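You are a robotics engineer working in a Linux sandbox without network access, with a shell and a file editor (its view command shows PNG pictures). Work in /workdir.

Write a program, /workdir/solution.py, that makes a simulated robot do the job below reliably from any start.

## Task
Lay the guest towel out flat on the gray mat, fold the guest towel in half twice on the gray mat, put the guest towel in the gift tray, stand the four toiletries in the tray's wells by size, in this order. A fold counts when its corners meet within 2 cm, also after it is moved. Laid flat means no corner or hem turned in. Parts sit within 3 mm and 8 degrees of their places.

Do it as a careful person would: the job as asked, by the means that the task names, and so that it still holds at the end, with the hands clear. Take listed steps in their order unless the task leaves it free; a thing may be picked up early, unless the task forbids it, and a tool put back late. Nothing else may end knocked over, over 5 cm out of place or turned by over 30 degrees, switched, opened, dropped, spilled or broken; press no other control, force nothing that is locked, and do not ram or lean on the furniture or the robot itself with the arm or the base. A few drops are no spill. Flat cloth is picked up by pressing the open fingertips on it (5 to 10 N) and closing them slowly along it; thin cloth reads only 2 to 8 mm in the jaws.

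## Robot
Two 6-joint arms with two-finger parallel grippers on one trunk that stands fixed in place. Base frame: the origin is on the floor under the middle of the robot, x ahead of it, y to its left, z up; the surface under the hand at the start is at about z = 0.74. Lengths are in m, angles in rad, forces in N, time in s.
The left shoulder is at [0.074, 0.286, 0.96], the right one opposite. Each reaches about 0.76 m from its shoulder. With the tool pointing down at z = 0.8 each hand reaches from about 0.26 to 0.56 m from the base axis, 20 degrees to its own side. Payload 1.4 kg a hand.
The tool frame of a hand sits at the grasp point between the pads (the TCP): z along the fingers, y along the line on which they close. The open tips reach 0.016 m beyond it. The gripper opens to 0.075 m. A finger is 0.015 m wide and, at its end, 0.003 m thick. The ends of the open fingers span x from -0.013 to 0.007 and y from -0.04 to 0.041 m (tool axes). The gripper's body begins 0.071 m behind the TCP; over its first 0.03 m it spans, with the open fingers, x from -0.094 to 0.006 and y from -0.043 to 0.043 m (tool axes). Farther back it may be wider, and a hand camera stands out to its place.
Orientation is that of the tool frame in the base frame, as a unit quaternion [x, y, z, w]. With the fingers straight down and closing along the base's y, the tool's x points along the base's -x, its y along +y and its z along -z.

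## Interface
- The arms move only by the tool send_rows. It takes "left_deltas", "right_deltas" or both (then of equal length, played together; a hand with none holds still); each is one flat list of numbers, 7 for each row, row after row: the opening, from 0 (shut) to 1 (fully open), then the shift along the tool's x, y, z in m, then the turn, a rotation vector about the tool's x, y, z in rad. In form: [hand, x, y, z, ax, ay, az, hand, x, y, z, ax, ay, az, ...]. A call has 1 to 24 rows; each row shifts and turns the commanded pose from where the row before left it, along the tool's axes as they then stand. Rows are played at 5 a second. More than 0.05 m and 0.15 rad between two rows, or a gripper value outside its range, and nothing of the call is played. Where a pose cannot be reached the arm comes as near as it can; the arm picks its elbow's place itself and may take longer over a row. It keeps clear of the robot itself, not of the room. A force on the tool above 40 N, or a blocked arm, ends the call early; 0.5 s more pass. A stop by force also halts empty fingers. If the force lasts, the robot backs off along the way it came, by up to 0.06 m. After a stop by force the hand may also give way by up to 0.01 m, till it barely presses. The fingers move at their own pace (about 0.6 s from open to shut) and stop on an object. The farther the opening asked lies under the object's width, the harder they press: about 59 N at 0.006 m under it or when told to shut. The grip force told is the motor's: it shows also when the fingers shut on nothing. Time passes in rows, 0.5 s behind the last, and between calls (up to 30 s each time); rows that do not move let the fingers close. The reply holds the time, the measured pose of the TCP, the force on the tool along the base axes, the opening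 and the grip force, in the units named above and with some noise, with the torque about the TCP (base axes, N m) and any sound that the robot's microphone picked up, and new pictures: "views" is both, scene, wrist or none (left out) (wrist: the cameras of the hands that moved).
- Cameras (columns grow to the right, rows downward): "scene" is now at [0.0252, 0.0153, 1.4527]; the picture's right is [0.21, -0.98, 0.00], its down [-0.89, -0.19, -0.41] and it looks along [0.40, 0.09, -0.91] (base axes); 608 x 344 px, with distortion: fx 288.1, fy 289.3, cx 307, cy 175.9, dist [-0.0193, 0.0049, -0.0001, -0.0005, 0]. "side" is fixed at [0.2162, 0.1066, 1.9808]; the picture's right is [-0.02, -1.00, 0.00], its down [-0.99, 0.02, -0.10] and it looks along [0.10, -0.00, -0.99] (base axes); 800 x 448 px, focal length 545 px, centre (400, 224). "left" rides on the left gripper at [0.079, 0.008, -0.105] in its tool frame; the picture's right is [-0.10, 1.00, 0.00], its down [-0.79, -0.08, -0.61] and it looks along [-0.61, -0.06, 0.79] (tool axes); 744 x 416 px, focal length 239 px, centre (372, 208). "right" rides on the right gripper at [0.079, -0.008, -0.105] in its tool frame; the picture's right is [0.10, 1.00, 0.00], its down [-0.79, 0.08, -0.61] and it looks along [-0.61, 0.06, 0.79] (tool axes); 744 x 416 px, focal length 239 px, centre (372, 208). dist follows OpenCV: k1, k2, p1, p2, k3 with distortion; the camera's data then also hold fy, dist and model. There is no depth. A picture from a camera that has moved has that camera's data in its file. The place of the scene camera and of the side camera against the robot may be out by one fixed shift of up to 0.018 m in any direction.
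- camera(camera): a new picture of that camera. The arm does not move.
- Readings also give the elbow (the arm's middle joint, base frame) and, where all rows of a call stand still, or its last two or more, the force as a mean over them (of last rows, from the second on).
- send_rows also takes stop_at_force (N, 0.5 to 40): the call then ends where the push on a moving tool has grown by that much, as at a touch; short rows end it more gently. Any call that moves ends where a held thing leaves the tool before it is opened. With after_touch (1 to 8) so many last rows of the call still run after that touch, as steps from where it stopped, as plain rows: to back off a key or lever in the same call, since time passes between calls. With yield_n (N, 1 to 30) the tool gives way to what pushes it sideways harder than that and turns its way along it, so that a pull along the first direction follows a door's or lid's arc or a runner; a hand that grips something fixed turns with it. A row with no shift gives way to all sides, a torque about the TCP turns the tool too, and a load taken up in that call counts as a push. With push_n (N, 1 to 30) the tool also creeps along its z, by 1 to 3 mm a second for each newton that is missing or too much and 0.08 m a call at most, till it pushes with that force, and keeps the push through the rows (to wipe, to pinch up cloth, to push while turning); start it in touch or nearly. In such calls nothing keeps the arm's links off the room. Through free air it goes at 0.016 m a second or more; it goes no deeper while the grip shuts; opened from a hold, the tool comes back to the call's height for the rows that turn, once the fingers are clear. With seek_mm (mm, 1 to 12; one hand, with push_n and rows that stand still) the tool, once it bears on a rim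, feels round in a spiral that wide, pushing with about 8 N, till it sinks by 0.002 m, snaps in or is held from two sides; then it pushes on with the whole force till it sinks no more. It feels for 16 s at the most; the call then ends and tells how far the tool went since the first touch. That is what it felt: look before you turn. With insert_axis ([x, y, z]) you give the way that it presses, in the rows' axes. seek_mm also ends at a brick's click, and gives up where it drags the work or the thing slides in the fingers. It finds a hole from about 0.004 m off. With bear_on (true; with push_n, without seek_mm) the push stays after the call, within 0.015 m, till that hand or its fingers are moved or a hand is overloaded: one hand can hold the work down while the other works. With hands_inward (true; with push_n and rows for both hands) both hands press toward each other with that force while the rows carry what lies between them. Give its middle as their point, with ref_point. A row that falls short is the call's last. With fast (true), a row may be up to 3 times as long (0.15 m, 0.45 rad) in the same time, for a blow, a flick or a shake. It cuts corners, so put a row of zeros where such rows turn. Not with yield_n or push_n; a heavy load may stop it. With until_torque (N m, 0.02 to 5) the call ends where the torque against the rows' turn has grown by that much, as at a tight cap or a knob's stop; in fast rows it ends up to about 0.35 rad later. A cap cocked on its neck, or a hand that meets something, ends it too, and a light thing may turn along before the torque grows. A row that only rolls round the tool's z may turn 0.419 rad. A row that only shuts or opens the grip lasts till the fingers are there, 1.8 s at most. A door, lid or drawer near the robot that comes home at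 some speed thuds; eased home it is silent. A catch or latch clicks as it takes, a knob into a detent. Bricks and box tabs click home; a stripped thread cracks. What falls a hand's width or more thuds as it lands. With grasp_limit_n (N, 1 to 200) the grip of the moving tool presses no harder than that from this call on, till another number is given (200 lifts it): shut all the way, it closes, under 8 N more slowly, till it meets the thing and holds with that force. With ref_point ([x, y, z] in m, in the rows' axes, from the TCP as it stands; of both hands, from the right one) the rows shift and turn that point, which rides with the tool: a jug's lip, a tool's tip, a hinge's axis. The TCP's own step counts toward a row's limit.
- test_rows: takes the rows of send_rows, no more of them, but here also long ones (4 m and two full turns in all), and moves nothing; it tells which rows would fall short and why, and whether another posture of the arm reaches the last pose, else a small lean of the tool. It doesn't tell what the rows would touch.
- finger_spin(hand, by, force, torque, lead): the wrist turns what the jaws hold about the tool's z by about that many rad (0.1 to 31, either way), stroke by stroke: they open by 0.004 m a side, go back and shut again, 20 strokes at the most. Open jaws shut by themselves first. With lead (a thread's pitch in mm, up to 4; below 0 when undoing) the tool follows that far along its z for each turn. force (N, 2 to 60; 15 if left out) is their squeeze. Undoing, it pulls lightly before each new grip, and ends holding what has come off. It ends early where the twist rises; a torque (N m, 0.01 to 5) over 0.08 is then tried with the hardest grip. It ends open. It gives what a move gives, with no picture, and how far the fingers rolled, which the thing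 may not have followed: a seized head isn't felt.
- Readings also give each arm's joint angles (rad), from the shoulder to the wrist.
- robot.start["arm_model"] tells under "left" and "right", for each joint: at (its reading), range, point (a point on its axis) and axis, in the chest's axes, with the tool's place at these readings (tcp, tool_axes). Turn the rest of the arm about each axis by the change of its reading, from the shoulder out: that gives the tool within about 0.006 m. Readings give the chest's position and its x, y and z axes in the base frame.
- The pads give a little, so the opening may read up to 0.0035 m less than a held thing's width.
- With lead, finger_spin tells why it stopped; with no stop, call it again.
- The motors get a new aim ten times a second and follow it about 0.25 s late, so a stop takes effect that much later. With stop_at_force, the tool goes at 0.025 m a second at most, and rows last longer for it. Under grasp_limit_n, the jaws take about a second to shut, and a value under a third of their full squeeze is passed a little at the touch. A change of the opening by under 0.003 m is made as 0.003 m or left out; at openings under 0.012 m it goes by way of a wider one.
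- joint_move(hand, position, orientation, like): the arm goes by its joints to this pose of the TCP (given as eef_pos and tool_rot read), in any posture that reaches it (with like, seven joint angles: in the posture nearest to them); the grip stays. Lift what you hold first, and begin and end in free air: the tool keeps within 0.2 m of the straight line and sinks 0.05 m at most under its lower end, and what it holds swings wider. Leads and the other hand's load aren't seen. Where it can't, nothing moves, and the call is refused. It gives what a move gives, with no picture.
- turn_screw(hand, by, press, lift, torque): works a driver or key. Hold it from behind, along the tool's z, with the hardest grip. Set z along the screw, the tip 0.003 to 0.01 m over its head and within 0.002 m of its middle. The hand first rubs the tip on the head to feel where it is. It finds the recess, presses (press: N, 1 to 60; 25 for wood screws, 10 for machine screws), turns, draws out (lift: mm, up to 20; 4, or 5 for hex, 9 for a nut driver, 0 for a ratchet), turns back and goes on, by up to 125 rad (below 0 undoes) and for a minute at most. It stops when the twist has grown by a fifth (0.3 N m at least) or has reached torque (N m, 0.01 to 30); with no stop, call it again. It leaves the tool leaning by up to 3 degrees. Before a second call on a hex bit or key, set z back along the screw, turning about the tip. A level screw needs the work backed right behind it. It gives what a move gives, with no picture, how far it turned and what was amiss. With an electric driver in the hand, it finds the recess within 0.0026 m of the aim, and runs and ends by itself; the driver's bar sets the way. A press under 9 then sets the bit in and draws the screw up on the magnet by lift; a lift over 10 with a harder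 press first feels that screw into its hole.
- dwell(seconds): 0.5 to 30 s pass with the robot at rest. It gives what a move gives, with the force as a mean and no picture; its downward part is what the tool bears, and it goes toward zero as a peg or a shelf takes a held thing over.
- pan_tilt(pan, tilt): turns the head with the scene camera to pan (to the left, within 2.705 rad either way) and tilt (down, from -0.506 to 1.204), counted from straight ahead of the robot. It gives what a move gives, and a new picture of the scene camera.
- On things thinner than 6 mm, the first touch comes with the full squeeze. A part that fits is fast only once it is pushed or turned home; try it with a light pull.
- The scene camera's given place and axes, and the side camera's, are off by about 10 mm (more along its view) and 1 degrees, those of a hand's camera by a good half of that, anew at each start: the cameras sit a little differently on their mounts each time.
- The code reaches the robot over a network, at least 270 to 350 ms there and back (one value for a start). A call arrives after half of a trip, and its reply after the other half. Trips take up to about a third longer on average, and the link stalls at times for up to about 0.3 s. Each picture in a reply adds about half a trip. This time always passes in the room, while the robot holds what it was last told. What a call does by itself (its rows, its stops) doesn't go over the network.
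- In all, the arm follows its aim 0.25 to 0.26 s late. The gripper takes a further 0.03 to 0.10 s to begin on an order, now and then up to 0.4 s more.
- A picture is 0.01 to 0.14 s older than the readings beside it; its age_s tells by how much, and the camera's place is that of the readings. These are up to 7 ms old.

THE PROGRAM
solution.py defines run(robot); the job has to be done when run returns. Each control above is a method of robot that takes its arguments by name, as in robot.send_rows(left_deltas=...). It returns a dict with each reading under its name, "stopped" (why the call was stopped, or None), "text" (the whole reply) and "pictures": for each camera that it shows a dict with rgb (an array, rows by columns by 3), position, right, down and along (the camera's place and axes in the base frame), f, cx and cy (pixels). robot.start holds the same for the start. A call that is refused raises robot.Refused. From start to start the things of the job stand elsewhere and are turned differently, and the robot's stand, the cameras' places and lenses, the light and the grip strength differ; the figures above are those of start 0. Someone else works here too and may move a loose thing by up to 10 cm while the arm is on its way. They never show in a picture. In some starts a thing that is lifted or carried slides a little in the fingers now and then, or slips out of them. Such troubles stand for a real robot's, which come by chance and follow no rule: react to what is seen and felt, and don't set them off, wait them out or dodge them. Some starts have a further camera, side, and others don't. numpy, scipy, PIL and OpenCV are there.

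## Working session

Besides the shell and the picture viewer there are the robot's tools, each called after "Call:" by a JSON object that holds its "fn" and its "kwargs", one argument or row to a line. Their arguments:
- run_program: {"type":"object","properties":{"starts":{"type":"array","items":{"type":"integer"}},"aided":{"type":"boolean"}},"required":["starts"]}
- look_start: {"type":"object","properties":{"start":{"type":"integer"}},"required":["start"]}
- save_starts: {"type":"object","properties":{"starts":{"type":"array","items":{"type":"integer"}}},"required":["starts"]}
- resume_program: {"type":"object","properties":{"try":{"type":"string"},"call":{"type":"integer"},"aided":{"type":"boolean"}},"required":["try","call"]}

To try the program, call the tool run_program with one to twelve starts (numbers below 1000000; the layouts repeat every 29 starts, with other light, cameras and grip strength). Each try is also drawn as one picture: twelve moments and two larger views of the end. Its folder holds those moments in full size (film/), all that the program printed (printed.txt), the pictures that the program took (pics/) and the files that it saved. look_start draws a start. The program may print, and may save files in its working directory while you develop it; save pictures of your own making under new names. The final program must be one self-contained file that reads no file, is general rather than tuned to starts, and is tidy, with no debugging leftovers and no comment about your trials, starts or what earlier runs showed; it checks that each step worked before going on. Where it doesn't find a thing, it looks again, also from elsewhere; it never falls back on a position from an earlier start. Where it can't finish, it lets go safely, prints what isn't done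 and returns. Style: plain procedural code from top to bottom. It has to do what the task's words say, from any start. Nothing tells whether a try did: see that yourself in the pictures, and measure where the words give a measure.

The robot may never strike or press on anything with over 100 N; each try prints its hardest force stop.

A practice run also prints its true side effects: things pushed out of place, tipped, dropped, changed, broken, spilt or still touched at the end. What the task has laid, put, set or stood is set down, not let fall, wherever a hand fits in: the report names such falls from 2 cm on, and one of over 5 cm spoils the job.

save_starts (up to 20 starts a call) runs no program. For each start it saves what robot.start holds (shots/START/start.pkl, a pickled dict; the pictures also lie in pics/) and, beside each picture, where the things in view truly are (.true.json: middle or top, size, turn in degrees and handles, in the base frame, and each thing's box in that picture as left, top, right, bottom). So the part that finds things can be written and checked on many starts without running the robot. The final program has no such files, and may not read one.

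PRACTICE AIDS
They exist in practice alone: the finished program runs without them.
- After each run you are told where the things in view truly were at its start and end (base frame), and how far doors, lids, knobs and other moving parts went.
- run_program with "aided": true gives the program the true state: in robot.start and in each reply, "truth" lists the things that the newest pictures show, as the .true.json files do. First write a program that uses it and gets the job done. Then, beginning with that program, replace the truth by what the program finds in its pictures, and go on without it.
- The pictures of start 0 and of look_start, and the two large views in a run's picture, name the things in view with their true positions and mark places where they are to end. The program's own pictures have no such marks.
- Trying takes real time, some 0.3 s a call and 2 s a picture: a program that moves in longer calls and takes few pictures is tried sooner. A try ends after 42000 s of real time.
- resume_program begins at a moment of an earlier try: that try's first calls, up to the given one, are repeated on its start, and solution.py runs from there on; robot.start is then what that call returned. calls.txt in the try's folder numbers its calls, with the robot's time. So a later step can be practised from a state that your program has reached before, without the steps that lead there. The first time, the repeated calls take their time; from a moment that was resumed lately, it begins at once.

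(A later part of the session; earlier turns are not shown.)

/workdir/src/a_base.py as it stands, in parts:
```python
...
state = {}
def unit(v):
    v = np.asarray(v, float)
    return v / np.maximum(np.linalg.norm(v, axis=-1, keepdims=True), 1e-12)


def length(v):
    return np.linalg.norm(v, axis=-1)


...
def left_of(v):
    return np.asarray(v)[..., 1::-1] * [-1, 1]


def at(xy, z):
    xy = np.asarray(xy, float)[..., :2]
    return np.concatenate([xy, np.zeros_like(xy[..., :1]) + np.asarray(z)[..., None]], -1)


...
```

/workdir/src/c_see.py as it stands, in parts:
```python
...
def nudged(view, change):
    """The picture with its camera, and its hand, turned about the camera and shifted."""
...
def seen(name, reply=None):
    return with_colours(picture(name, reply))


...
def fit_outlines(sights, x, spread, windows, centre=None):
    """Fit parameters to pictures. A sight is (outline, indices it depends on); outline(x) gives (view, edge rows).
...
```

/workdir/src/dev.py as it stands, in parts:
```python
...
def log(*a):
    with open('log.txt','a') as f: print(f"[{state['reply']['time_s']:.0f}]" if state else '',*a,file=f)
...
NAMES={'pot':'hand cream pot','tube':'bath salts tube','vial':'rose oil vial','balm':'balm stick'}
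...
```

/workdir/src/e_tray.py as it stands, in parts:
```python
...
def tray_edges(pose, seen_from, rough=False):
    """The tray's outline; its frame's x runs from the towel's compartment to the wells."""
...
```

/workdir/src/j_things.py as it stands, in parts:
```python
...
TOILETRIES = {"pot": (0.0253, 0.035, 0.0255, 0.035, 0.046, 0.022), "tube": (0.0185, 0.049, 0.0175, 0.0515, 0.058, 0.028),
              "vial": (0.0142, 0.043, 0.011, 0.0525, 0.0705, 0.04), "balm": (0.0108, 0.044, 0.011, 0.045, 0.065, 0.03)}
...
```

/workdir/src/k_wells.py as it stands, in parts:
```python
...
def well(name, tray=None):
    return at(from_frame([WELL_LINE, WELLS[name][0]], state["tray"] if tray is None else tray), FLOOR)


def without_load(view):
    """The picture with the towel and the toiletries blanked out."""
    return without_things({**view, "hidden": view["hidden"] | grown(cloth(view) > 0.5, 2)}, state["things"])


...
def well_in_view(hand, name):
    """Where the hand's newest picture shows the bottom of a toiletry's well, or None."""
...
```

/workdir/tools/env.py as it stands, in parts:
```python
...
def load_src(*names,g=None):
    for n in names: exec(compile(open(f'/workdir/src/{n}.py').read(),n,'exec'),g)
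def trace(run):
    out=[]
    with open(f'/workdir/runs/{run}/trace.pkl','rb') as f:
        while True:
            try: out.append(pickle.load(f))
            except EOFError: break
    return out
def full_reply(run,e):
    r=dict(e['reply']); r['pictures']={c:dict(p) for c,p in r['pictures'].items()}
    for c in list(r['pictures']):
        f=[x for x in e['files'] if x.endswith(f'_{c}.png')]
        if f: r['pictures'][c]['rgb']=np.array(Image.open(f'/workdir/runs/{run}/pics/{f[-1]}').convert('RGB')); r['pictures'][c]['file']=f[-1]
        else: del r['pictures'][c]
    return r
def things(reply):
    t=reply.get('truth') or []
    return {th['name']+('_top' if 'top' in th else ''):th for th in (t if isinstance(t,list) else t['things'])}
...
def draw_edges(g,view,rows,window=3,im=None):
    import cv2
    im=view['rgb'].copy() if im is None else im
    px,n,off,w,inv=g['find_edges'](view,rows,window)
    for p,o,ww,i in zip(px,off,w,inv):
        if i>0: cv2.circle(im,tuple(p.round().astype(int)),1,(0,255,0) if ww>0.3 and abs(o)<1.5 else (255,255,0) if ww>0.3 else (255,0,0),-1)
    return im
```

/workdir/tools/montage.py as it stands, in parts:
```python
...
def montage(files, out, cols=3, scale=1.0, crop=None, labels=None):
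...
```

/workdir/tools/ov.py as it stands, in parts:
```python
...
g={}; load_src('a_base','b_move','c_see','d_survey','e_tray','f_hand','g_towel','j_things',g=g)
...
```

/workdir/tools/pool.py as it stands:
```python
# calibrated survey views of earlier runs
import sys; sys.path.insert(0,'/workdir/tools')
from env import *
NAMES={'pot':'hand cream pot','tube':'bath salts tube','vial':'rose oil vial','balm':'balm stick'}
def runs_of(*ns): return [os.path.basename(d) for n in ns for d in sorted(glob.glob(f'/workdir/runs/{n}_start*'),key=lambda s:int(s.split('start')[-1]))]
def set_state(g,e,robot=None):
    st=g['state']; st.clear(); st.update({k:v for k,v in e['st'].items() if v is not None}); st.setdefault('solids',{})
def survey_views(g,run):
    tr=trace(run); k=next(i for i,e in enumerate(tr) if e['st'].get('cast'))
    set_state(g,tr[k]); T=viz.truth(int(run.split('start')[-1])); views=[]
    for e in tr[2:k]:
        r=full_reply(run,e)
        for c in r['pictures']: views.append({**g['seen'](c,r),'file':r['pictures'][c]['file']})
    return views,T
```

```bash
cd /workdir; cat tmp/t6.py; cat tmp/t8.py; cat tools/env.py; cat tools/montage.py | head -30
```

```text
import sys,re,time; sys.path.insert(0,'/workdir/tools')
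from ov import *
globals().update({k:v for k,v in g.items() if not k.startswith('__')})
def events(run,kind):
    for l in open(f'/workdir/runs/{run}/log.txt'):
        m=re.match(rf'\[(\d+)\] {kind} (\w+)',l)
        if m: yield float(m[1]),m[2]
def draw(view,name,foot,axes,text):
    P,T=thing_outline(name,(view['p']-foot)@axes); px=project(view,foot+P@axes.T)
    c=project(view,foot+axes[:,2]*0.03).astype(int); c=np.clip(c,[65,80],[744-65,416-80]); im=(255*(view['rgb']/255)**0.8).astype(np.uint8)
    im=cv2.resize(im[c[1]-80:c[1]+80,c[0]-65:c[0]+65],None,fx=2,fy=2,interpolation=cv2.INTER_CUBIC)
    for p,h in zip(px,sample(view['hidden'],px)):
        if 1: cv2.circle(im,tuple(((p-c+[65,80])*2+0.5).round().astype(int)),1,(0,255,0),-1)
    cv2.putText(im,text,(2,12),0,0.42,(255,255,0),1); return im
def save(ims,out,cols=6):
    ims=ims+[np.zeros_like(ims[0])]*(-len(ims)%cols)
    Image.fromarray(np.vstack([np.hstack(ims[i:i+cols]) for i in range(0,len(ims),cols)])).save(out)
def truth_of(r,name):
    T=things(r); return T.get(NAMES[name]),T.get('gift tray')
if __name__=='__main__':
    ims=[]
    for run in runs_of('020'):
        for t,name in events(run,'held'):
            view,r,e,nxt=view_at(run,t); p,R=view['tool']; foot,axes=nxt['st']['things'][name]; T,Y=truth_of(r,name)
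            axis=R.T@axes[:,2]; mid=R.T@(foot+axes[:,2]*TOILETRIES[name][4]/2-p)*[1,0,1]
            A=turn([0,np.arctan2(axis[0],axis[2]),0]); t0=time.time()
            foot,axes,ag=fit_thing(view,name,p+R@(mid-A[:,2]*TOILETRIES[name][4]/2),R@A,np.array([0.005,0.001,0.005,0.02,0.08]))
            line=f"{run[4:]} {t:.0f} {name} {ag:.2f} tilt {np.degrees(np.arccos(axes[2,2])):.0f}/{T and T['tilt']}"
            ims.append(draw(view,name,foot,axes,line)); extra=''
            if T and Y and length(np.array(T['centre'][:2])-from_frame([WELL_LINE,WELLS[name][0]],state['tray']))<0.03:
                v2=without_things({**view},[]); state['things']={**state['things'],name:(foot,axes)}; v2=without_things(view,state['things'])
                def sight(x): return nudged(v2,np.array([x[4],x[5],0,0,0,-x[3]])),tray_edges(x[:3],view['p'])
                x,counts=fit_outlines([(sight,range(6))],np.append(state['tray'],[0,0,0]),[0.01,0.01,0.04,0.003,0.008,0.008],(12,8,5,3,2))
                f=sight(x)[0]; mid=f['p']+f['R']@view['R'].T@(foot+axes[:,2]*TOILETRIES[name][4]/2-view['p'])
                est=at(in_frame(mid,x[:3]),mid[2]); tr=at(in_frame(T['centre'],np.array([*Y['centre'][:2],np.radians(Y['yaw'])])),T['centre'][2])
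                d=turn(UP*x[2])@(est-tr); xr=unit(at(R[:,0],0.0))
                extra=f"err toolx {d@xr*1000:.1f} tooly {d@at(left_of(xr),0.0)*1000:.1f} z {d[2]*1000:.1f} ({counts[0,1]/counts[0,0]:.2f})"
            print(line,np.round(R.T@(foot-p)*1000,1),np.round(R.T@axes[:,2],2),extra)
    save(ims[:24],'tmp/o.png'); save(ims[24:],'tmp/o2.png')
import sys; sys.path.insert(0,'/workdir/tmp')
from t6 import *
ims=[]
for run in runs_of(sys.argv[1]):
    tr=trace(run); last=None
    for l in open(f'/workdir/runs/{run}/log.txt'):
        m=re.match(r'\[(\d+)\] (pick|in well) (\w+)',l)
        if m and m[2]=='pick': last=m[3]
        t=re.match(r"  #\d+ t=([\d.]+) .*'views': 'wrist'",l)
        if m and m[2]=='in well': name,tt,kind=m[3],float(m[1]),'well'
        elif t and last: name,tt,kind=last,float(t[1]),'close'; last=None
        else: continue
        view,r,e,nxt=view_at(run,tt); T,Y=truth_of(r,name); state['things']=dict(e['st']['things'])
        if kind=='close':
            pose=find_thing(without_things(view,[o for o in('vial','balm') if o!=name]),name,state['things'][name][0][:2],0.13)
            if pose is None: print(run,tt,name,'NOT FOUND',state['score']); ims.append(draw(view,name,*state['things'][name],'none')); continue
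        else: pose=at(from_frame([WELL_LINE,WELLS[name][0]],state['tray']),FLOOR),np.eye(3)
        lying=pose[1][2,2]<0.5
        a=fit_thing(view,name,*pose,np.array([0.005,0.005,0.005,0.12 if lying else 0.02,0.12 if lying else 0.02])); b=fit_thing(view,name,*pose,np.array([0.007,0.007,0.006,0.2,0.2]))
        s=''
        for f in (a,b): s+=f" | {f[2]:.2f} tilt {np.degrees(np.arccos(min(f[1][2,2],1))):.0f} off {np.round((f[0]+f[1][:,2]*TOILETRIES[name][4]/2-T['centre'])*1000) if T else ''}"
        print(run[4:],tt,kind,name,round(state.get('score',0),2),'true tilt',T and T['tilt'],s); f=b if b[2]>a[2]+0.08 else a
        ims.append(draw(view,name,*f[:2],f'{run[9:]} {tt} {kind} {f[2]:.2f}'))
save(ims[:30],'tmp/o.png')
import sys,os,glob,pickle,json,numpy as np
sys.path.insert(0,'/workdir/tools')
from PIL import Image
from montage import montage
import viz
def load_src(*names,g=None):
    for n in names: exec(compile(open(f'/workdir/src/{n}.py').read(),n,'exec'),g)
def trace(run):
    out=[]
    with open(f'/workdir/runs/{run}/trace.pkl','rb') as f:
        while True:
            try: out.append(pickle.load(f))
            except EOFError: break
    return out
def full_reply(run,e):
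    r=dict(e['reply']); r['pictures']={c:dict(p) for c,p in r['pictures'].items()}
    for c in list(r['pictures']):
        f=[x for x in e['files'] if x.endswith(f'_{c}.png')]
        if f: r['pictures'][c]['rgb']=np.array(Image.open(f'/workdir/runs/{run}/pics/{f[-1]}').convert('RGB')); r['pictures'][c]['file']=f[-1]
        else: del r['pictures'][c]
    return r
def things(reply):
    t=reply.get('truth') or []
    return {th['name']+('_top' if 'top' in th else ''):th for th in (t if isinstance(t,list) else t['things'])}
np.set_printoptions(precision=4,suppress=True,linewidth=200)
def draw_edges(g,view,rows,window=3,im=None):
    import cv2
    im=view['rgb'].copy() if im is None else im
    px,n,off,w,inv=g['find_edges'](view,rows,window)
    for p,o,ww,i in zip(px,off,w,inv):
        if i>0: cv2.circle(im,tuple(p.round().astype(int)),1,(0,255,0) if ww>0.3 and abs(o)<1.5 else (255,255,0) if ww>0.3 else (255,0,0),-1)
    return im
import sys, numpy as np
from PIL import Image, ImageDraw
def montage(files, out, cols=3, scale=1.0, crop=None, labels=None):
    ims=[]
    for i,f in enumerate(files):
        im=Image.open(f).convert('RGB') if isinstance(f,str) else Image.fromarray(f)
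        if crop: im=im.crop(crop)
        if scale!=1: im=im.resize((int(im.width*scale),int(im.height*scale)),Image.LANCZOS)
        d=ImageDraw.Draw(im)
        lab=labels[i] if labels else (f if isinstance(f,str) else str(i))
        d.text((3,3),str(lab)[-40:],fill=(255,255,0))
        ims.append(im)
    w=max(i.width for i in ims); h=max(i.height for i in ims)
    rows=(len(ims)+cols-1)//cols
    M=Image.new('RGB',(w*cols,h*rows))
    for k,im in enumerate(ims): M.paste(im,((k%cols)*w,(k//cols)*h))
    M.save(out)
if __name__=='__main__':
    montage(sys.argv[4:],sys.argv[1],int(sys.argv[2]),float(sys.argv[3]))
```

```bash
cd /workdir; grep -n -B3 -A3 -E '\] (tray|close vial)' runs/022_start54/log.txt | cut -c1-220 | head -40; echo; grep -B1 -E '\] close vial' runs/022_start83/log.txt | cut -c1-250 | head -20; grep -vE '^  #' runs/022_start47/log.txt | grep -vE '\] (pick) ' | cut -c1-150 | sed -n 84,125p
```

```text
24-[34] bring 0.8123467131684979 11
25-  #15 t=39.7 real=108 send_rows {'right_deltas': 19, 'views': 'wrist'} r [0.4103, -0.0833, 0.8223] F[-7.1, -4.5, -0.7] w0.0499 g25.2   ['019_right.png']
26-[40] held pot [0.0046 0.0005 0.0383] [-0.1191 -0.0037 -0.9929] 0.72 0.72 off [-2.7  0.3 -2.6] tilt 1/2
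27:[40] tray [-0.0027 -0.0018 -0.0098 -0.0008  0.0002 -0.0045] [[33.     32.9514]]
28-[40] well [0.0042 0.0003 0.0113] [0.004 0.009 1.   ] TRUE [ 1.6 -2.4] z 0.786 tilt 2
29-  #16 t=42.6 real=118 send_rows {'right_deltas': 6, 'views': 'wrist'} r [0.4052, -0.084, 0.8125] F[-0.2, 0.0, 1.5] w0.0499 g25.1   ['021_right.png']
30-[43] held pot [0.0042 0.0005 0.0382] [-0.1182 -0.0047 -0.993 ] 0.73 0.73 off [-2.8  1.7 -2.2] tilt 1/1
31:[43] tray [-0.0011 -0.0002 -0.0085 -0.0003 -0.0004 -0.0019] [[16. 13.]]
32:[43] tray [-0.0011 -0.0006 -0.0076  0.0003 -0.0004  0.0004] [[16. 12.]]
33-[43] bring 0.8172729106251061 9
34-  #17 t=48.6 real=137 send_rows {'right_deltas': 17, 'views': 'wrist'} r [0.2784, -0.1136, 0.8111] F[4.9, 3.7, -1.9] w0.0499 g25.2   ['022_right.png']
35-[49] held pot [0.0049 0.0005 0.0363] [-0.1032 -0.0008 -0.9947] 0.74 0.74 off [-2.6  1.4  4.6] tilt 1/1
--
64-[87] bring 0.8119773384375706 9
65-  #31 t=92.9 real=252 send_rows {'right_deltas': 17, 'views': 'wrist'} r [0.407, -0.0848, 0.8196] F[-7.4, -3.8, -0.5] w0.0499 g25.4   ['042_right.png']
66-[93] held pot [0.0038 0.0006 0.0403] [-0.0962 -0.0008 -0.9954] 0.7 0.73 off [-2.9 -0.8 -2.1] tilt 1/1
67:[93] tray [-0.0008 -0.001  -0.0044 -0.0003  0.0001 -0.002 ] [[28. 25.]]
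68:[93] tray [-0.0003 -0.0008  0.0053  0.0003 -0.0004 -0.0001] [[27.     23.8623]]
69-[93] bring 0.8285299750083319 9
70-  #32 t=98.7 real=269 send_rows {'right_deltas': 17, 'views': 'wrist'} r [0.2788, -0.1152, 0.8064] F[5.0, 2.9, -2.4] w0.0499 g25.6   ['044_right.png']
71-[99] held pot [0.0037 0.0005 0.0384] [-0.1109 -0.0008 -0.9938] 0.73 0.73 off [-2.2  0.9  4. ] tilt 1/1
--
91-[129] bring 0.8065299750083319 9
92-  #43 t=134.4 real=361 send_rows {'right_deltas': 17, 'views': 'wrist'} r [0.4078, -0.084, 0.821] F[-7.9, -4.9, -1.0] w0.0496 g25.4   ['060_right.png']
93-[134] held pot [0.0065 0.001  0.0375] [-0.0974  0.0007 -0.9952] 0.72 0.74 off [-3.  -0.4 -2.3] tilt 1/1
94:[134] tray [-0.0004 -0.0009 -0.005  -0.0008  0.0005 -0.0031] [[34. 33.]]
95-[134] well [ 0.001  -0.0015  0.0106] [-0.0117 -0.0007  0.9999] TRUE [-2.4 -4.4] z 0.785 tilt 1
96-  #44 t=137.9 real=375 send_rows {'right_deltas': 6, 'views': 'wrist'} r [0.4056, -0.0832, 0.8108] F[-2.0, -1.3, 1.3] w0.0496 g24.4   ['061_right.png']
97-[138] held pot [0.0058 0.0002 0.0375] [-0.0923  0.0001 -0.9957] 0.7 0.72 off [-2.6 -0.6 -2.5] tilt 0/0
98:[138] tray [ 0.0005 -0.0013 -0.0061 -0.0002 -0.0009 -0.002 ] [[19. 16.]]
99:[138] tray [ 0.0006 -0.0021 -0.006   0.0005 -0.0009  0.0002] [[19. 17.]]
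100-[138] bring 0.817906827187173 9
101-  #45 t=143.4 real=391 send_rows {'right_deltas': 17, 'views': 'wrist'} r [0.2601, -0.094, 0.8082] F[5.4, 3.4, -3.1] w0.0496 g25.0   ['063_right.png']
102-[143] held pot [0.0067 0.0003 0.0365] [-0.1173  0.0017 -0.9931] 0.73 0.73 off [-2.1  1.4  3.5] tilt 1/0
--
122-[173] bring 0.8065299750083319 9
123-  #56 t=177.9 real=486 send_rows {'right_deltas': 17, 'views': 'wrist'} r [0.4063, -0.0847, 0.8197] F[-8.3, -3.8, -0.7] w0.0496 g25.2   ['077_right.png']
124-[178] held pot [0.0023 0.0004 0.0371] [-0.1209 -0.0019 -0.9927] 0.72 0.72 off [-1.7 -0.4 -2.7] tilt 1/1
125:[178] tray [-0.0001 -0.0014 -0.0064 -0.0002 -0.0008 -0.0022] [[26. 22.]]
126:[178] tray [-0.0002 -0.0009 -0.0048 -0.0005 -0.0006 -0.0028] [[27. 23.]]

  #36 t=114.9 real=353 send_rows {'right_deltas': 13, 'fast': True, 'views': 'wrist'} r [0.3338, -0.2388, 0.843] F[-1.0, 0.5, 2.4] w0.0749 g0.1   ['051_right.png']
[115] close vial 0.94 0.51 off [-3.7 30.5 -8.2] tilt 100/90
--
  #45 t=139.8 real=411 send_rows {'right_deltas': 13, 'fast': True, 'views': 'wrist'} r [0.3371, -0.2376, 0.8436] F[-0.1, 0.1, 2.8] w0.0749 g0.1   ['061_right.png']
[140] close vial 0.96 0.48 off [-4.4 28.7 -7.2] tilt 100/90
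--
  #54 t=163.8 real=464 send_rows {'right_deltas': 13, 'fast': True, 'views': 'wrist'} r [0.3346, -0.2377, 0.8432] F[-0.7, -0.2, 2.2] w0.0749 g0.0   ['071_right.png']
[164] close vial 0.95 0.49 off [-4.  30.3 -7.7] tilt 100/90
--
  #63 t=188.5 real=521 send_rows {'right_deltas': 13, 'fast': True, 'views': 'wrist'} r [0.3344, -0.2375, 0.8429] F[-0.7, 1.1, 2.9] w0.0749 g0.0   ['081_right.png']
[188] close vial 0.95 0.18 off [16.8  5.5  1.1] tilt 94/90
--
  #72 t=212.4 real=574 send_rows {'right_deltas': 13, 'fast': True, 'views': 'wrist'} r [0.3454, -0.2371, 0.84] F[-0.4, -1.3, 3.2] w0.0749 g0.1   ['091_right.png']
[212] close vial 1.15 0.84 off [-5.8 -2.9 -1. ] tilt 87/90
--
  #81 t=236.4 real=624 send_rows {'right_deltas': 13, 'fast': True, 'views': 'wrist'} r [0.3344, -0.2372, 0.8438] F[0.0, 1.1, 2.6] w0.0749 g0.0   ['101_right.png']
[236] close vial 0.95 0.5 off [-4.  29.4 -7.6] tilt 100/90
--
  #90 t=260.6 real=672 send_rows {'right_deltas': 13, 'fast': True, 'views': 'wrist'} r [0.3453, -0.237, 0.8416] F[-1.8, 0.7, 2.8] w0.0749 g0.0   ['111_right.png']
[261] close vial 1.15 0.85 off [-5.7 -3.2 -0.7] tilt 85/90
[243] bring 0.8145299750083319 7
[248] held pot [0.0044 0.0001 0.0398] [-0.0995 -0.0003 -0.995 ] 0.75 0.75 off [-1.8 -3.8 -2.4] tilt 0/0
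[248] tray [ 0.0002 -0.0009 -0.0027 -0.0006 -0.0002 -0.0016] [[35. 34.]]
[248] well [-0.0002 -0.0013  0.0073] [-0.0053  0.0018  1.    ] TRUE [-5.4 -3.3] z 0.783 tilt 0
[251] held pot [0.0042 0.0003 0.0396] [-0.0971 -0.0002 -0.9953] 0.75 0.75 off [-2.4 -3.6 -2.3] tilt 0/0
[251] tray [-0.0003 -0.0008 -0.0058 -0.0001 -0.0005 -0.0006] [[33. 31.]]
[251] well [ 0.0008 -0.0008 -0.0002] [-0.0028 -0.0004  1.    ] TRUE [-4.4 -3.3] z 0.775 tilt 0
[256] sunk [0.004  0.0023 0.008 ] [2.2, 1.8, 7.0] TRUE [-2.4 -1.3] z 0.764 tilt 9
[258] held pot [0.0109 0.0009 0.038 ] [-0.2983 -0.0177 -0.9543] 0.61 0.81 off [-2.6 -3.4 -2.2] tilt 12/10
[258] tray [-0.0002  0.0001 -0.0016 -0.0002 -0.0006 -0.001 ] [[27. 25.]]
[258] tray [-0.0004 -0.0003 -0.0039 -0.0001 -0.0006 -0.0007] [[28. 26.]]
[258] bring 0.8181258472583358 8
[264] held pot [0.0113 0.0011 0.0377] [-0.2948 -0.0177 -0.9554] 0.57 0.76 off [-2.6 -2.3  1.8] tilt 12/11
[274] AGAIN pot
[277] stock [0.5051 0.0378 3.2554] [('pot', 'off [-0.7 -4.1 -1. ] tilt 0/0'), ('tube', 'off [-7.8 -7.4  0. ] tilt 0/0'), ('balm', 'off [ 1.1 -6.9 -0.5
[277] plan pot 0.15 right 0.1 [ 0.423  -0.0549  0.7565]
[282] close pot 1.31 0.92 off [-2.4 -2.6 -1.3] tilt 0/0
[286] close pot 1.24 0.87 off [-3.5 -2.2 -0.7] tilt 0/0
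[294] gripped 0.0496 25.1 [ 0.0006 -0.0022 -0.0005]
[294] held pot [0.0014 0.0005 0.0384] [-0.0872 -0.0003 -0.9962] 0.71 0.71 off [-2.5 -3.2  0.4] tilt 1/0
[294] bring 0.8122786123772665 8
[300] held pot [0.0011 0.0003 0.0387] [-0.0888 -0.0004 -0.996 ] 0.74 0.74 off [-1.7 -3.6 -1.8] tilt 1/1
[300] tray [ 0.0006 -0.0002  0.0023 -0.0003 -0.001  -0.0016] [[38. 36.]]
[300] well [0.0042 0.0027 0.0075] [-0.0185 -0.0076  0.9998] TRUE [-1.4 -0.3] z 0.782 tilt 1
[303] held pot [0.0015 0.0002 0.0385] [-0.0908  0.0011 -0.9959] 0.76 0.76 off [-1.5 -4.3 -2.5] tilt 0/0
[303] tray [-0.0002 -0.0004 -0.0041 -0.0003 -0.0007 -0.0012] [[26. 25.]]
[303] tray [-0.0005 -0.001  -0.0068 -0.0001 -0.0006 -0.0006] [[26.     24.9937]]
[303] bring 0.8211035951768049 7
[308] held pot [0.0017 0.0006 0.039 ] [-0.0912  0.0011 -0.9958] 0.75 0.75 off [-1.7 -3.9 -1.5] tilt 0/0
[318] AGAIN pot
[321] stock [0.5051 0.0379 3.2558] [('pot', 'off [ 2.3 -7.  -1. ] tilt 0/0'), ('tube', 'off [-8.6 -4.8  0. ] tilt 0/0'), ('balm', 'off [ 1.1 -6.9 -0.5
[321] plan tube 0.09 left 0.1 [0.4124 0.0641 0.7565]
[327] close tube 0.83 0.8 off [-0.3 -4.8  4. ] tilt 1/0
[331] close tube 0.82 0.83 off [-0.4 -5.   3.4] tilt 1/0
[339] gripped 0.0363 21.2 [0.0024 0.0007 0.0004]
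[339] held tube [ 0.0035 -0.0007  0.0468] [-0.0846  0.0098 -0.9964] 0.77 0.78 off [ 0.6 -5.3  2.8] tilt 2/0
[339] bring 0.8205299750083319 7
[344] held tube [ 0.0072 -0.001   0.0694] [-0.1092  0.0093 -0.994 ] 0.54 0.77 off [ 0.9 -4.3  3.6] tilt 3/3
[344] tray [-0.0068  0.0111 -0.1018  0.0017  0.0021  0.    ] [[158.      46.5166]]
[344] tray [ 0.0513  0.0114 -0.1021  0.0021  0.0057 -0.0054] [[157.     150.1308]]
[344] well [-0.0608 -0.0159 -0.0181] [0.0459 0.0052 0.9989] TRUE [-59.5 -16.6] z 0.753 tilt 3
[344] bring 0.8345299750083319 7
```

```bash
cd /workdir; python tools/montage.py tmp/o.png 2 1.0 runs/022_start54/pics/019_right.png runs/022_start54/pics/021_right.png runs/022_start83/pics/051_right.png runs/022_start83/pics/091_right.png && cat tools/ov.py | head -30
```

```text
# overlay of fitted toiletry outlines: ov.py out cols run:time:name ...   (green/yellow/red = fit; cyan = truth)
import sys; sys.path.insert(0,'/workdir/tools')
from pool import *
import cv2
g={}; load_src('a_base','b_move','c_see','d_survey','e_tray','f_hand','g_towel','j_things',g=g)
def view_at(run,t):
    tr=trace(run); ks=[k for k,e in enumerate(tr[:-1]) if any(f.endswith(('left.png','right.png')) for f in e['files']) and e['reply'].get('time_s')]
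    k=min(ks,key=lambda k:abs(tr[k]['reply']['time_s']-t)); set_state(g,tr[k+1]); r=full_reply(run,tr[k])
    hand=[h for h in ('left','right') if h in r['pictures']][0]
    return g['seen'](hand,r),r,tr[k],tr[k+1]
if __name__=='__main__':
    ims=[]
    for a in sys.argv[3:]:
        run,t,name=a.split(':'); view,r,e,nxt=view_at(run,float(t))
        foot,axes=nxt['st']['things'][name]; view['maps']=view['maps']+[0.7*g['own_colour'](view,name)]
        im=draw_edges(g,view,g['thing_edges'](name,foot,axes,view['p']))
        c=g['project'](view,foot+axes[:,2]*0.03).astype(int); c=np.clip(c,[130,100],[744-130,416-100])
        im=cv2.resize(im[c[1]-100:c[1]+100,c[0]-130:c[0]+130],None,fx=2,fy=2,interpolation=cv2.INTER_CUBIC)
        cv2.putText(im,a[4:],(4,16),0,0.55,(255,255,0),1); ims.append(im)
    cols=int(sys.argv[2]); ims+=[np.zeros_like(ims[0])]*(-len(ims)%cols)
    Image.fromarray(np.vstack([np.hstack(ims[i:i+cols]) for i in range(0,len(ims),cols)])).save(sys.argv[1])
```

View /workdir/tmp/o.png

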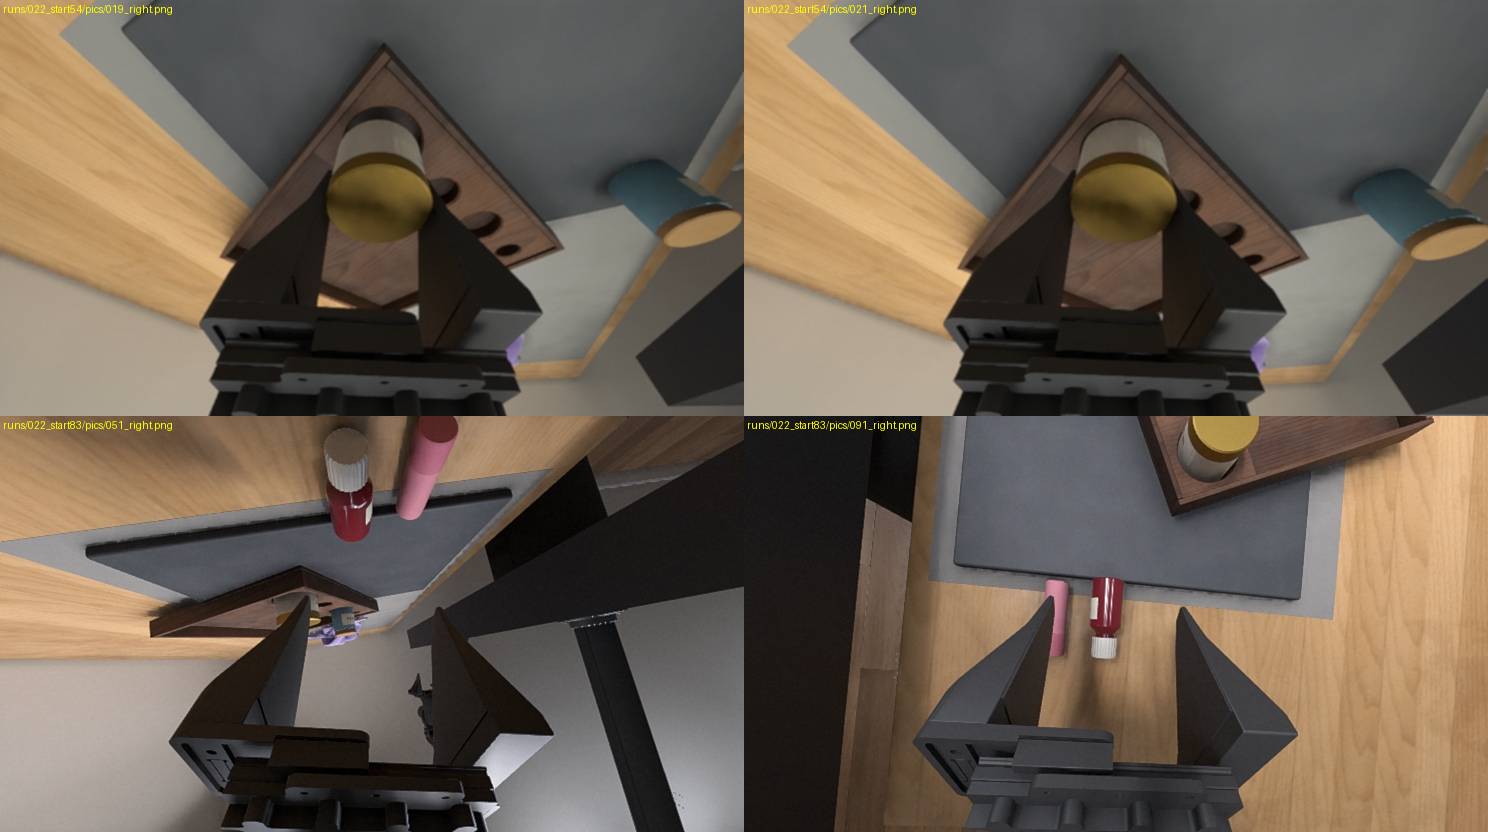

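```bash
cd /workdir; cat > tmp/t9.py <<'E'
# cache 'well' events of a run: view, state, truth
import sys; sys.path.insert(0,'/workdir/tmp')
from t6 import *
out=[]
for run in runs_of(*sys.argv[1:]):
    tr=trace(run); name=None; known={}
    ev={}
    for l in open(f'/workdir/runs/{run}/log.txt'):
        m=re.match(r'  #(\d+) ',l)
        if m: n=int(m[1])
        m=re.match(r'\[(\d+)\] held (\w+)',l)
        if m: name=m[2]; held_n=n
        if re.match(r'\[(\d+)\] tray ',l) and name and held_n==n: ev[n]=name
    for k,e in enumerate(tr[:-1]):
        known.update(things(e['reply']))
        if e['n'] in ev:
            name=ev[e['n']]; set_state(g,tr[k+1]); r=full_reply(run,e); hand=[h for h in ('left','right') if h in r['pictures']][0]
            out.append(dict(run=run,n=e['n'],name=name,hand=hand,st=dict(state),tray=e['st']['tray'],reply=r,T=known[NAMES[name]],Y=known['gift tray']))
pickle.dump(out,open('/workdir/tmp/wells.pkl','wb')); print(len(out))
E
python tmp/t9.py 022
cat > tmp/t10.py <<'E'
import sys; sys.path.insert(0,'/workdir/tmp')
from t6 import *
load_src('k_wells',g=g); g['log']=lambda *a:None
globals().update({k:v for k,v in g.items() if not k.startswith('__')})
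E=pickle.load(open('/workdir/tmp/wells.pkl','rb'))
def evaluate(fit,only=None,show=False):
    rows=[]
    for e in E:
        name=e['name']
        if only and name not in only: continue
        state.clear(); state.update(e['st']); state['reply']=e['reply']; state['tray']=e['tray']; state['solids']=dict(state['solids'])
        Y=np.array([*e['Y']['centre'][:2],np.radians(e['Y']['yaw'])]); true=np.array(e['T']['centre'])-well(name,Y)
        if length(true[:2])>0.02: continue
        bottom,info=fit(e['hand'],name)
        if bottom is None: rows.append((e['run'][9:],name,np.full(3,np.nan))); continue
        foot,axes=state['things'][name]; d=foot+axes[:,2]*TOILETRIES[name][4]/2-bottom-true
        R=seen(e['hand'])['tool'][1]; xr=unit(at(R[:,0],0.0))
        rows.append((e['run'][9:],name,np.array([d@xr,d@at(left_of(xr),0.0),d[2]])*1000,info))
    keys=list(dict.fromkeys(r[:2] for r in rows)); tot={}
    for k in keys:
        D=np.array([r[2] for r in rows if r[:2]==k]); ok=np.isfinite(D[:,0]); tot.setdefault(k[1],[]).append(np.nanmean(D,0) if ok.any() else D[0])
        if show: print(k,f'{ok.sum()}/{len(D)}',np.nanmean(D,0).round(1),np.nanstd(D,0).round(1),[r[3] for r in rows if r[:2]==k and len(r)>3][-1:])
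    for k,v in tot.items(): print(k,'mean',np.nanmean(v,0).round(1),'sd',np.nanstd(v,0).round(1),'max',np.nanmax(np.abs(v),0).round(1))
if __name__=='__main__':
    evaluate(lambda h,n:(well_in_view(h,n),None),show=True)
E
python tmp/t10.py 2>&1 | grep -v Warn
```

```text
205
('4', 'pot') 3/3 [-1.   0.2  0.7] [0.2 0.1 0.3] [None]
('4', 'tube') 5/5 [-0.7 -0.1 -0.5] [0.6 0.2 0.4] [None]
('4', 'vial') 3/3 [-2.8 -0.8 -1.3] [0.2 0.2 0.3] [None]
('4', 'balm') 5/5 [-2.1 -0.4 -1.8] [1.1 0.6 1.6] [None]
('13', 'pot') 3/3 [-2.  -0.  -1.2] [0.3 0.2 0.2] [None]
('13', 'tube') 2/2 [0.4 0.4 1.1] [0.2 0.1 0. ] [None]
('13', 'vial') 12/12 [-3.7  1.  -0.8] [1.3 0.5 0.7] [None]
('13', 'balm') 3/3 [-0.6  0.2  0.1] [0.2 0.1 0.3] [None]
('30', 'pot') 4/4 [-1.6  0.3 -0.5] [0.3 0.2 0.2] [None]
('30', 'tube') 2/2 [-0.6  1.4  1.6] [0.  0.2 0.1] [None]
('30', 'vial') 2/2 [-4.  -2.2 -2.1] [0.5 0.7 0. ] [None]
('30', 'balm') 3/3 [-0.5  0.4  0.2] [0.1 0.1 0.3] [None]
('47', 'pot') 8/14 [-4.4  1.3 -1.7] [1.  0.6 0.5] [None]
('47', 'tube') 2/2 [-0.4 -1.  -0.1] [0.3 0.3 0.5] [None]
('47', 'vial') 4/4 [-3.2 -0.3 -1. ] [0.4 0.4 0.4] [None]
('47', 'balm') 2/2 [-0.8 -0.4 -1.1] [0.  0.3 0.6] [None]
('49', 'pot') 3/3 [-1.4  0.1  0.1] [0.2 0.2 0.4] [None]
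('49', 'tube') 2/2 [-0.1  0.1  0.7] [0.6 0.3 0.6] [None]
('49', 'vial') 2/2 [-2.7  1.9 -1.6] [0.3 0.8 0.4] [None]
('49', 'balm') 3/3 [-1.7 -0.3 -1.3] [0.4 0.2 0.4] [None]
('54', 'pot') 2/8 [-4.1  1.1 -1.6] [0.1 0.1 0.2] [None]
('54', 'tube') 3/3 [-0.1  0.2  1. ] [0.3 0.3 0.2] [None]
('57', 'pot') 9/9 [-3.1  1.4 -0.8] [1.  0.9 0.5] [None]
('57', 'tube') 2/2 [-0.4 -0.8 -0. ] [0.2 0.5 0. ] [None]
('57', 'vial') 3/3 [-0.8  1.7 -1.1] [0.4 0.4 0.1] [None]
('57', 'balm') 17/17 [-3.3 -2.5 -1.4] [1.2 2.4 0.5] [None]
('70', 'pot') 3/3 [-1.4  0.2 -1.7] [0.2 0.3 0.3] [None]
('70', 'tube') 2/2 [1.2 1.5 2.1] [0.9 0.1 0.8] [None]
('70', 'vial') 2/2 [-1.   2.  -1.3] [0.  0.  0.3] [None]
('70', 'balm') 3/3 [-1.7  0.4 -0.1] [0.4 0.3 0.2] [None]
('73', 'pot') 3/3 [-0.8  0.8  0.7] [0.8 0.1 0.2] [None]
('73', 'tube') 5/5 [-1.3  0.3 -0.5] [0.2 0.3 0.2] [None]
('73', 'vial') 19/19 [-3.  -0.6 -0.7] [2.4 0.8 1.6] [None]
('73', 'balm') 3/3 [-2.4 -0.6 -0.7] [0.3 0.2 0.3] [None]
('79', 'pot') 3/3 [-1.6  0.4  0.2] [0.1 0.3 0.4] [None]
('79', 'tube') 5/5 [-0.1  1.2  0.5] [0.3 0.4 0.4] [None]
('79', 'vial') 6/6 [-3.  -1.  -0.2] [1.3 0.8 0.6] [None]
('79', 'balm') 3/3 [-0.7  0.5  0.7] [0.2 0.1 0.2] [None]
('83', 'pot') 8/8 [-2.   2.5 -0.3] [1.5 0.4 0.5] [None]
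('83', 'tube') 2/2 [-0.4  0.3  1.5] [0.2 0.1 0.6] [None]
('126', 'pot') 3/4 [-0.9  1.1  0.6] [0.3 0.3 0.4] [None]
('126', 'tube') 6/6 [-0.6 -0.4 -0.3] [0.3 0.4 0.5] [None]
('126', 'vial') 2/2 [-1.9 -0.2 -1.8] [0.3 0.3 0.2] [None]
('126', 'balm') 3/3 [-2.8  1.9 -1.8] [2.5 2.4 0.3] [None]
pot mean [-2.   0.8 -0.5] sd [1.1 0.7 0.9] max [4.4 2.5 1.7]
tube mean [-0.3  0.2  0.6] sd [0.6 0.8 0.8] max [1.3 1.5 2.1]
vial mean [-2.6  0.1 -1.2] sd [1.  1.3 0.5] max [4.  2.2 2.1]
balm mean [-1.7 -0.1 -0.7] sd [0.9 1.  0.9] max [3.3 2.5 1.8]
```

```bash
cd /workdir; cat > tmp/t11.py <<'E'
import sys; sys.path.insert(0,'/workdir/tmp')
from t10 import *
import t10
E0=list(E); seen_k={}
E[:]=[e for e in E0 if seen_k.setdefault((e['run'],e['name']),[]).append(1) or len(seen_k[(e['run'],e['name'])])<=2]
def make(count,spread,windows=(16, 11, 8, 5, 3, 2)):
    def fit(hand,name):
        g['straight_edge'].__defaults__=(True,count)
        view = without_load(seen(hand))
        def sight(x):
            return nudged(view, np.array([x[4], x[5], 0, 0, 0, -x[3]])), tray_edges(x[:3], view["p"])
        x, counts = fit_outlines([(sight, range(6))], np.append(state['tray'], [0, 0, 0]), spread, windows)
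        if counts[0,1]<0.6*counts[0,0]: return None,None
        fitted = sight(x)[0]
        return view["p"] + view["R"] @ fitted["R"].T @ (well(name,x[:3]) - fitted["p"]),(counts.round(),(x[3:]*1000).round(1))
    return fit
if __name__=='__main__':
  for count,spread in ((24,[0.01, 0.01, 0.04, 0.003, 0.008, 0.008]),(70,[0.01, 0.01, 0.04, 0.003, 0.008, 0.008]),(70,[0.02, 0.02, 0.06, 0.008, 0.03, 0.03]),(140,[0.02, 0.02, 0.06, 0.006, 0.02, 0.02])):
    print(count,spread); evaluate(make(count,spread),show=count==140)
E
python tmp/t11.py 2>&1 | grep -v Warn
```

```text
24 [0.01, 0.01, 0.04, 0.003, 0.008, 0.008]
pot mean [-2.2  0.8 -0.5] sd [1.2 0.8 0.9] max [4.8 3.1 1.9]
tube mean [-0.3  0.2  0.5] sd [0.6 0.8 0.9] max [1.4 1.5 2.1]
vial mean [-2.8 -0.  -1.5] sd [1.2 1.5 0.4] max [4.2 2.2 2.1]
balm mean [-1.6 -0.3 -0.6] sd [1.  1.7 0.8] max [3.8 4.5 1.7]
70 [0.01, 0.01, 0.04, 0.003, 0.008, 0.008]
pot mean [-2.3  0.8 -0.4] sd [1.4 0.7 0.9] max [4.7 2.4 1.7]
tube mean [-0.4  0.1  0.4] sd [0.7 0.7 1. ] max [1.5 1.3 2.5]
vial mean [-2.8 -0.1 -1.2] sd [1.  1.1 0.5] max [4.2 2.2 1.9]
balm mean [-1.3 -0.5 -0.5] sd [0.6 1.4 0.6] max [2.3 4.3 1.2]
70 [0.02, 0.02, 0.06, 0.008, 0.03, 0.03]
pot mean [-1.9  0.7 -0.3] sd [1.1 0.6 1. ] max [4.1 2.  1.7]
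tube mean [-0.5  0.1  0.1] sd [0.6 0.7 0.8] max [1.7 1.3 1.7]
vial mean [-3.3 -0.9 -1.3] sd [1.7 2.5 0.7] max [7.3 7.9 2.4]
balm mean [-1.3 -0.3 -0.6] sd [1.  0.9 1.2] max [3.9 2.6 3.5]
140 [0.02, 0.02, 0.06, 0.006, 0.02, 0.02]
('4', 'pot') 2/2 [-0.9  0.4  0.8] [0.1 0.4 0.3] [(array([[620., 558.]]), array([0.8, 6. , 1.5]))]
('4', 'tube') 2/2 [-0.7 -0.4 -0.6] [0.4 0.2 0.1] [(array([[639., 573.]]), array([-4.8,  0.9, -5.3]))]
('4', 'vial') 2/2 [-3.1 -1.2 -1.5] [0.2 0.1 0.1] [(array([[578., 480.]]), array([-3.7, -3.3, -9.6]))]
('4', 'balm') 2/2 [-3.8 -0.9 -3.4] [0.  0.3 0.3] [(array([[397., 336.]]), array([  1.8,  23.7, -35.7]))]
('13', 'pot') 2/2 [-2.3 -0.2 -0.6] [0.2 0.2 0.3] [(array([[618., 614.]]), array([ -2. ,   2.9, -14.4]))]
('13', 'tube') 2/2 [ 0.  -0.2  0.2] [0.3 0.1 0.1] [(array([[427., 424.]]), array([  0.6,   0.2, -12.9]))]
('13', 'vial') 2/2 [-3.5  0.5 -1.9] [0.2 0.3 0.2] [(array([[807., 646.]]), array([  0.4,   3.6, -15.3]))]
('13', 'balm') 1/1 [-0.9  0.2 -0.1] [0. 0. 0.] [(array([[917., 906.]]), array([ 2.7, -2.2, -5. ]))]
('30', 'pot') 2/2 [-1.7  0.2 -0.4] [0.  0.3 0.2] [(array([[350., 336.]]), array([-2.9,  4.4, -8.5]))]
('30', 'tube') 2/2 [-0.7  1.1  1.3] [0.  0.2 0.1] [(array([[547., 540.]]), array([-1. ,  0.8, -6.6]))]
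('30', 'vial') 2/2 [-7.6 -8.3 -2. ] [0.6 0.8 0.1] [(array([[611., 465.]]), array([ -2.3, -18.7,  -3.6]))]
('30', 'balm') 2/2 [-0.5  0.3  0.5] [0.1 0.1 0.4] [(array([[684., 679.]]), array([-0. , -4.9, -3. ]))]
('47', 'pot') 2/2 [-5.   1.3 -1.9] [0.7 0.8 0.2] [(array([[79., 75.]]), array([-0.2,  1.5, -0.4]))]
('47', 'tube') 1/1 [-0.9 -1.4 -0.7] [0. 0. 0.] [(array([[705., 675.]]), array([ 2.3,  8.6, -8.4]))]
('47', 'vial') 2/2 [-3.7 -0.  -2.2] [1.1 0.1 1.3] [(array([[460., 459.]]), array([  1.1,  -2.7, -14.8]))]
('47', 'balm') 2/2 [-0.5 -0.5 -0.8] [0.1 0.3 0.5] [(array([[758., 747.]]), array([-0.8, 11.4, -0.6]))]
('49', 'pot') 2/2 [-0.6 -0.   1.7] [0.1 0.1 0. ] [(array([[639., 635.]]), array([-5.1, -2.2, -6.2]))]
('49', 'tube') 2/2 [ 0. -0.  1.] [0.5 0.3 0.4] [(array([[505., 500.]]), array([-2.7,  2.6, -3.7]))]
('49', 'vial') 2/2 [-3.2  1.2 -1. ] [0.2 0.2 0. ] [(array([[759., 586.]]), array([-3.1,  0.4, -5.4]))]
('49', 'balm') 2/2 [-1.3 -0.5 -0.7] [0.2 0.1 0.1] [(array([[786., 779.]]), array([-1.3, -0.9, -2.7]))]
('54', 'pot') 2/2 [-3.3  1.1 -1.3] [0.8 0.7 0.2] [(array([[36., 34.]]), array([-1.1, -1.6, -5.7]))]
('54', 'tube') 2/2 [-0.3  0.2  0.4] [0.3 0.3 0.2] [(array([[690., 680.]]), array([ 1.8,  8.7, -8.1]))]
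('57', 'pot') 2/2 [-2.2  0.8 -0.7] [0.9 0.9 0.5] [(array([[211., 197.]]), array([-0.2,  0.3, -3.9]))]
('57', 'tube') 2/2 [-0.5 -0.8 -0.1] [0.2 0.5 0.1] [(array([[800., 774.]]), array([  1. ,   2. , -10.8]))]
('57', 'vial') 2/2 [-1.7 -0.4 -0.6] [0.2 0.1 0.4] [(array([[610., 583.]]), array([ -3.2, -11.7, -12.6]))]
('57', 'balm') 2/2 [-1.4 -4.3  0.5] [1.  1.5 0.2] [(array([[581., 564.]]), array([-3.2,  8.3,  9.8]))]
('70', 'pot') 2/2 [-1.1  0.3 -1.3] [0.1 0.4 0.1] [(array([[420., 418.]]), array([-1.6,  7.8, -8.9]))]
('70', 'tube') 2/2 [1.3 0.7 3.1] [1.  0.  1.2] [(array([[496., 481.]]), array([ 0.8,  6.2, -2.3]))]
('70', 'vial') 2/2 [-0.8  0.6 -0.1] [0.1 0.1 0.2] [(array([[631., 620.]]), array([ -1.5,   5.3, -16.1]))]
('70', 'balm') 2/2 [-1.6  0.2  0. ] [0.4 0.2 0.1] [(array([[630., 622.]]), array([ 0.9, -2. , -4. ]))]
('73', 'pot') 2/2 [-0.6  0.8  1.5] [0.6 0.1 0.5] [(array([[649., 608.]]), array([ -7.9,   1.7, -15.7]))]
('73', 'tube') 2/2 [-1.7  0.1 -0.9] [0.2 0.1 0.2] [(array([[658., 632.]]), array([ 2.8,  4.3, -5.8]))]
('73', 'vial') 2/2 [-3.2  0.1 -0.3] [0.5 0.1 0.1] [(array([[795., 554.]]), array([ -5.9,   3.1, -12.1]))]
('73', 'balm') 2/2 [-2.4 -0.6 -1. ] [0.2 0.1 0.2] [(array([[856., 852.]]), array([-0.9,  3.9, -4. ]))]
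('79', 'pot') 2/2 [-1.7  0.6  0. ] [0.  0.  0.4] [(array([[510., 500.]]), array([-1.9,  8.4, -8.2]))]
('79', 'tube') 2/2 [-0.8  0.6 -0.5] [0.3 0.2 0. ] [(array([[544., 538.]]), array([ -0.1,   6.7, -11.6]))]
('79', 'vial') 2/2 [-5.4 -3.8 -1. ] [3.  4.2 0. ] [(array([[715., 572.]]), array([ -1.7, -12.3,  -1.3]))]
('79', 'balm') 2/2 [-0.7  0.6  0.5] [0.  0.  0.2] [(array([[561., 550.]]), array([-0.3, -0.1, -5.8]))]
('83', 'pot') 2/2 [-2.6  1.1 -0.7] [1.8 0.2 0.5] [(array([[80., 76.]]), array([ -0.8,  -2.9, -10.4]))]
('83', 'tube') 2/2 [-0.4  0.3  0.8] [0.3 0.  0.3] [(array([[597., 583.]]), array([ 0.9,  4.5, -7. ]))]
('126', 'pot') 2/2 [-1.1  0.7  0.3] [0.1 0.1 1.1] [(array([[344., 209.]]), array([-3.3,  2.5,  1. ]))]
('126', 'tube') 2/2 [-0.8  0.2 -0.7] [0.2 0.1 0.4] [(array([[592., 566.]]), array([ -1.2,   0.1, -14.9]))]
('126', 'vial') 2/2 [-1.8  0.2 -2.1] [0.3 0.1 0.2] [(array([[705., 680.]]), array([ 0.4, 12.9, -7. ]))]
('126', 'balm') 2/2 [-1.3  0.7 -1.3] [0.  0.2 0.6] [(array([[664., 646.]]), array([  1. ,   9.5, -13.2]))]
pot mean [-1.9  0.6 -0.2] sd [1.2 0.5 1.1] max [5.  1.3 1.9]
tube mean [-0.5  0.   0.3] sd [0.7 0.6 1.1] max [1.7 1.4 3.1]
vial mean [-3.4 -1.1 -1.3] sd [1.8 2.7 0.7] max [7.6 8.3 2.2]
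balm mean [-1.4 -0.5 -0.6] sd [1.  1.4 1.1] max [3.8 4.3 3.4]
```

```bash
cd /workdir; cat > tmp/t12.py <<'E'
import sys; sys.path.insert(0,'/workdir/tmp')
from t11 import *
ims=[]
for a in sys.argv[1:]:
    r,name=a.split(':'); e=[e for e in E if e['run'].endswith('start'+r) and e['name']==name][-1]
    state.clear(); state.update(e['st']); state['reply']=e['reply']; state['tray']=e['tray']; state['solids']=dict(state['solids'])
    g['straight_edge'].__defaults__=(True,70)
    view = without_load(seen(e['hand']))
    def sight(x): return nudged(view, np.array([x[4], x[5], 0, 0, 0, -x[3]])), tray_edges(x[:3], view["p"])
    x, counts = fit_outlines([(sight, range(6))], np.append(state['tray'], [0, 0, 0]), [0.01, 0.01, 0.04, 0.003, 0.008, 0.008], (16, 11, 8, 5, 3, 2))
    im=(255*(view['rgb']/255)**0.7).astype(np.uint8); im[view['hidden']]=im[view['hidden']]*0.7+[0,0,60]
    im=draw_edges(g,*sight(x),im=im); ims.append(cv2.resize(im[:300,120:650],None,fx=1.5,fy=1.5))
montage(ims,'tmp/o.png',2,labels=sys.argv[1:])
E
python tmp/t12.py 54:pot 47:pot 30:vial 79:vial 57:balm 73:vial
```

```text
(no output)
```

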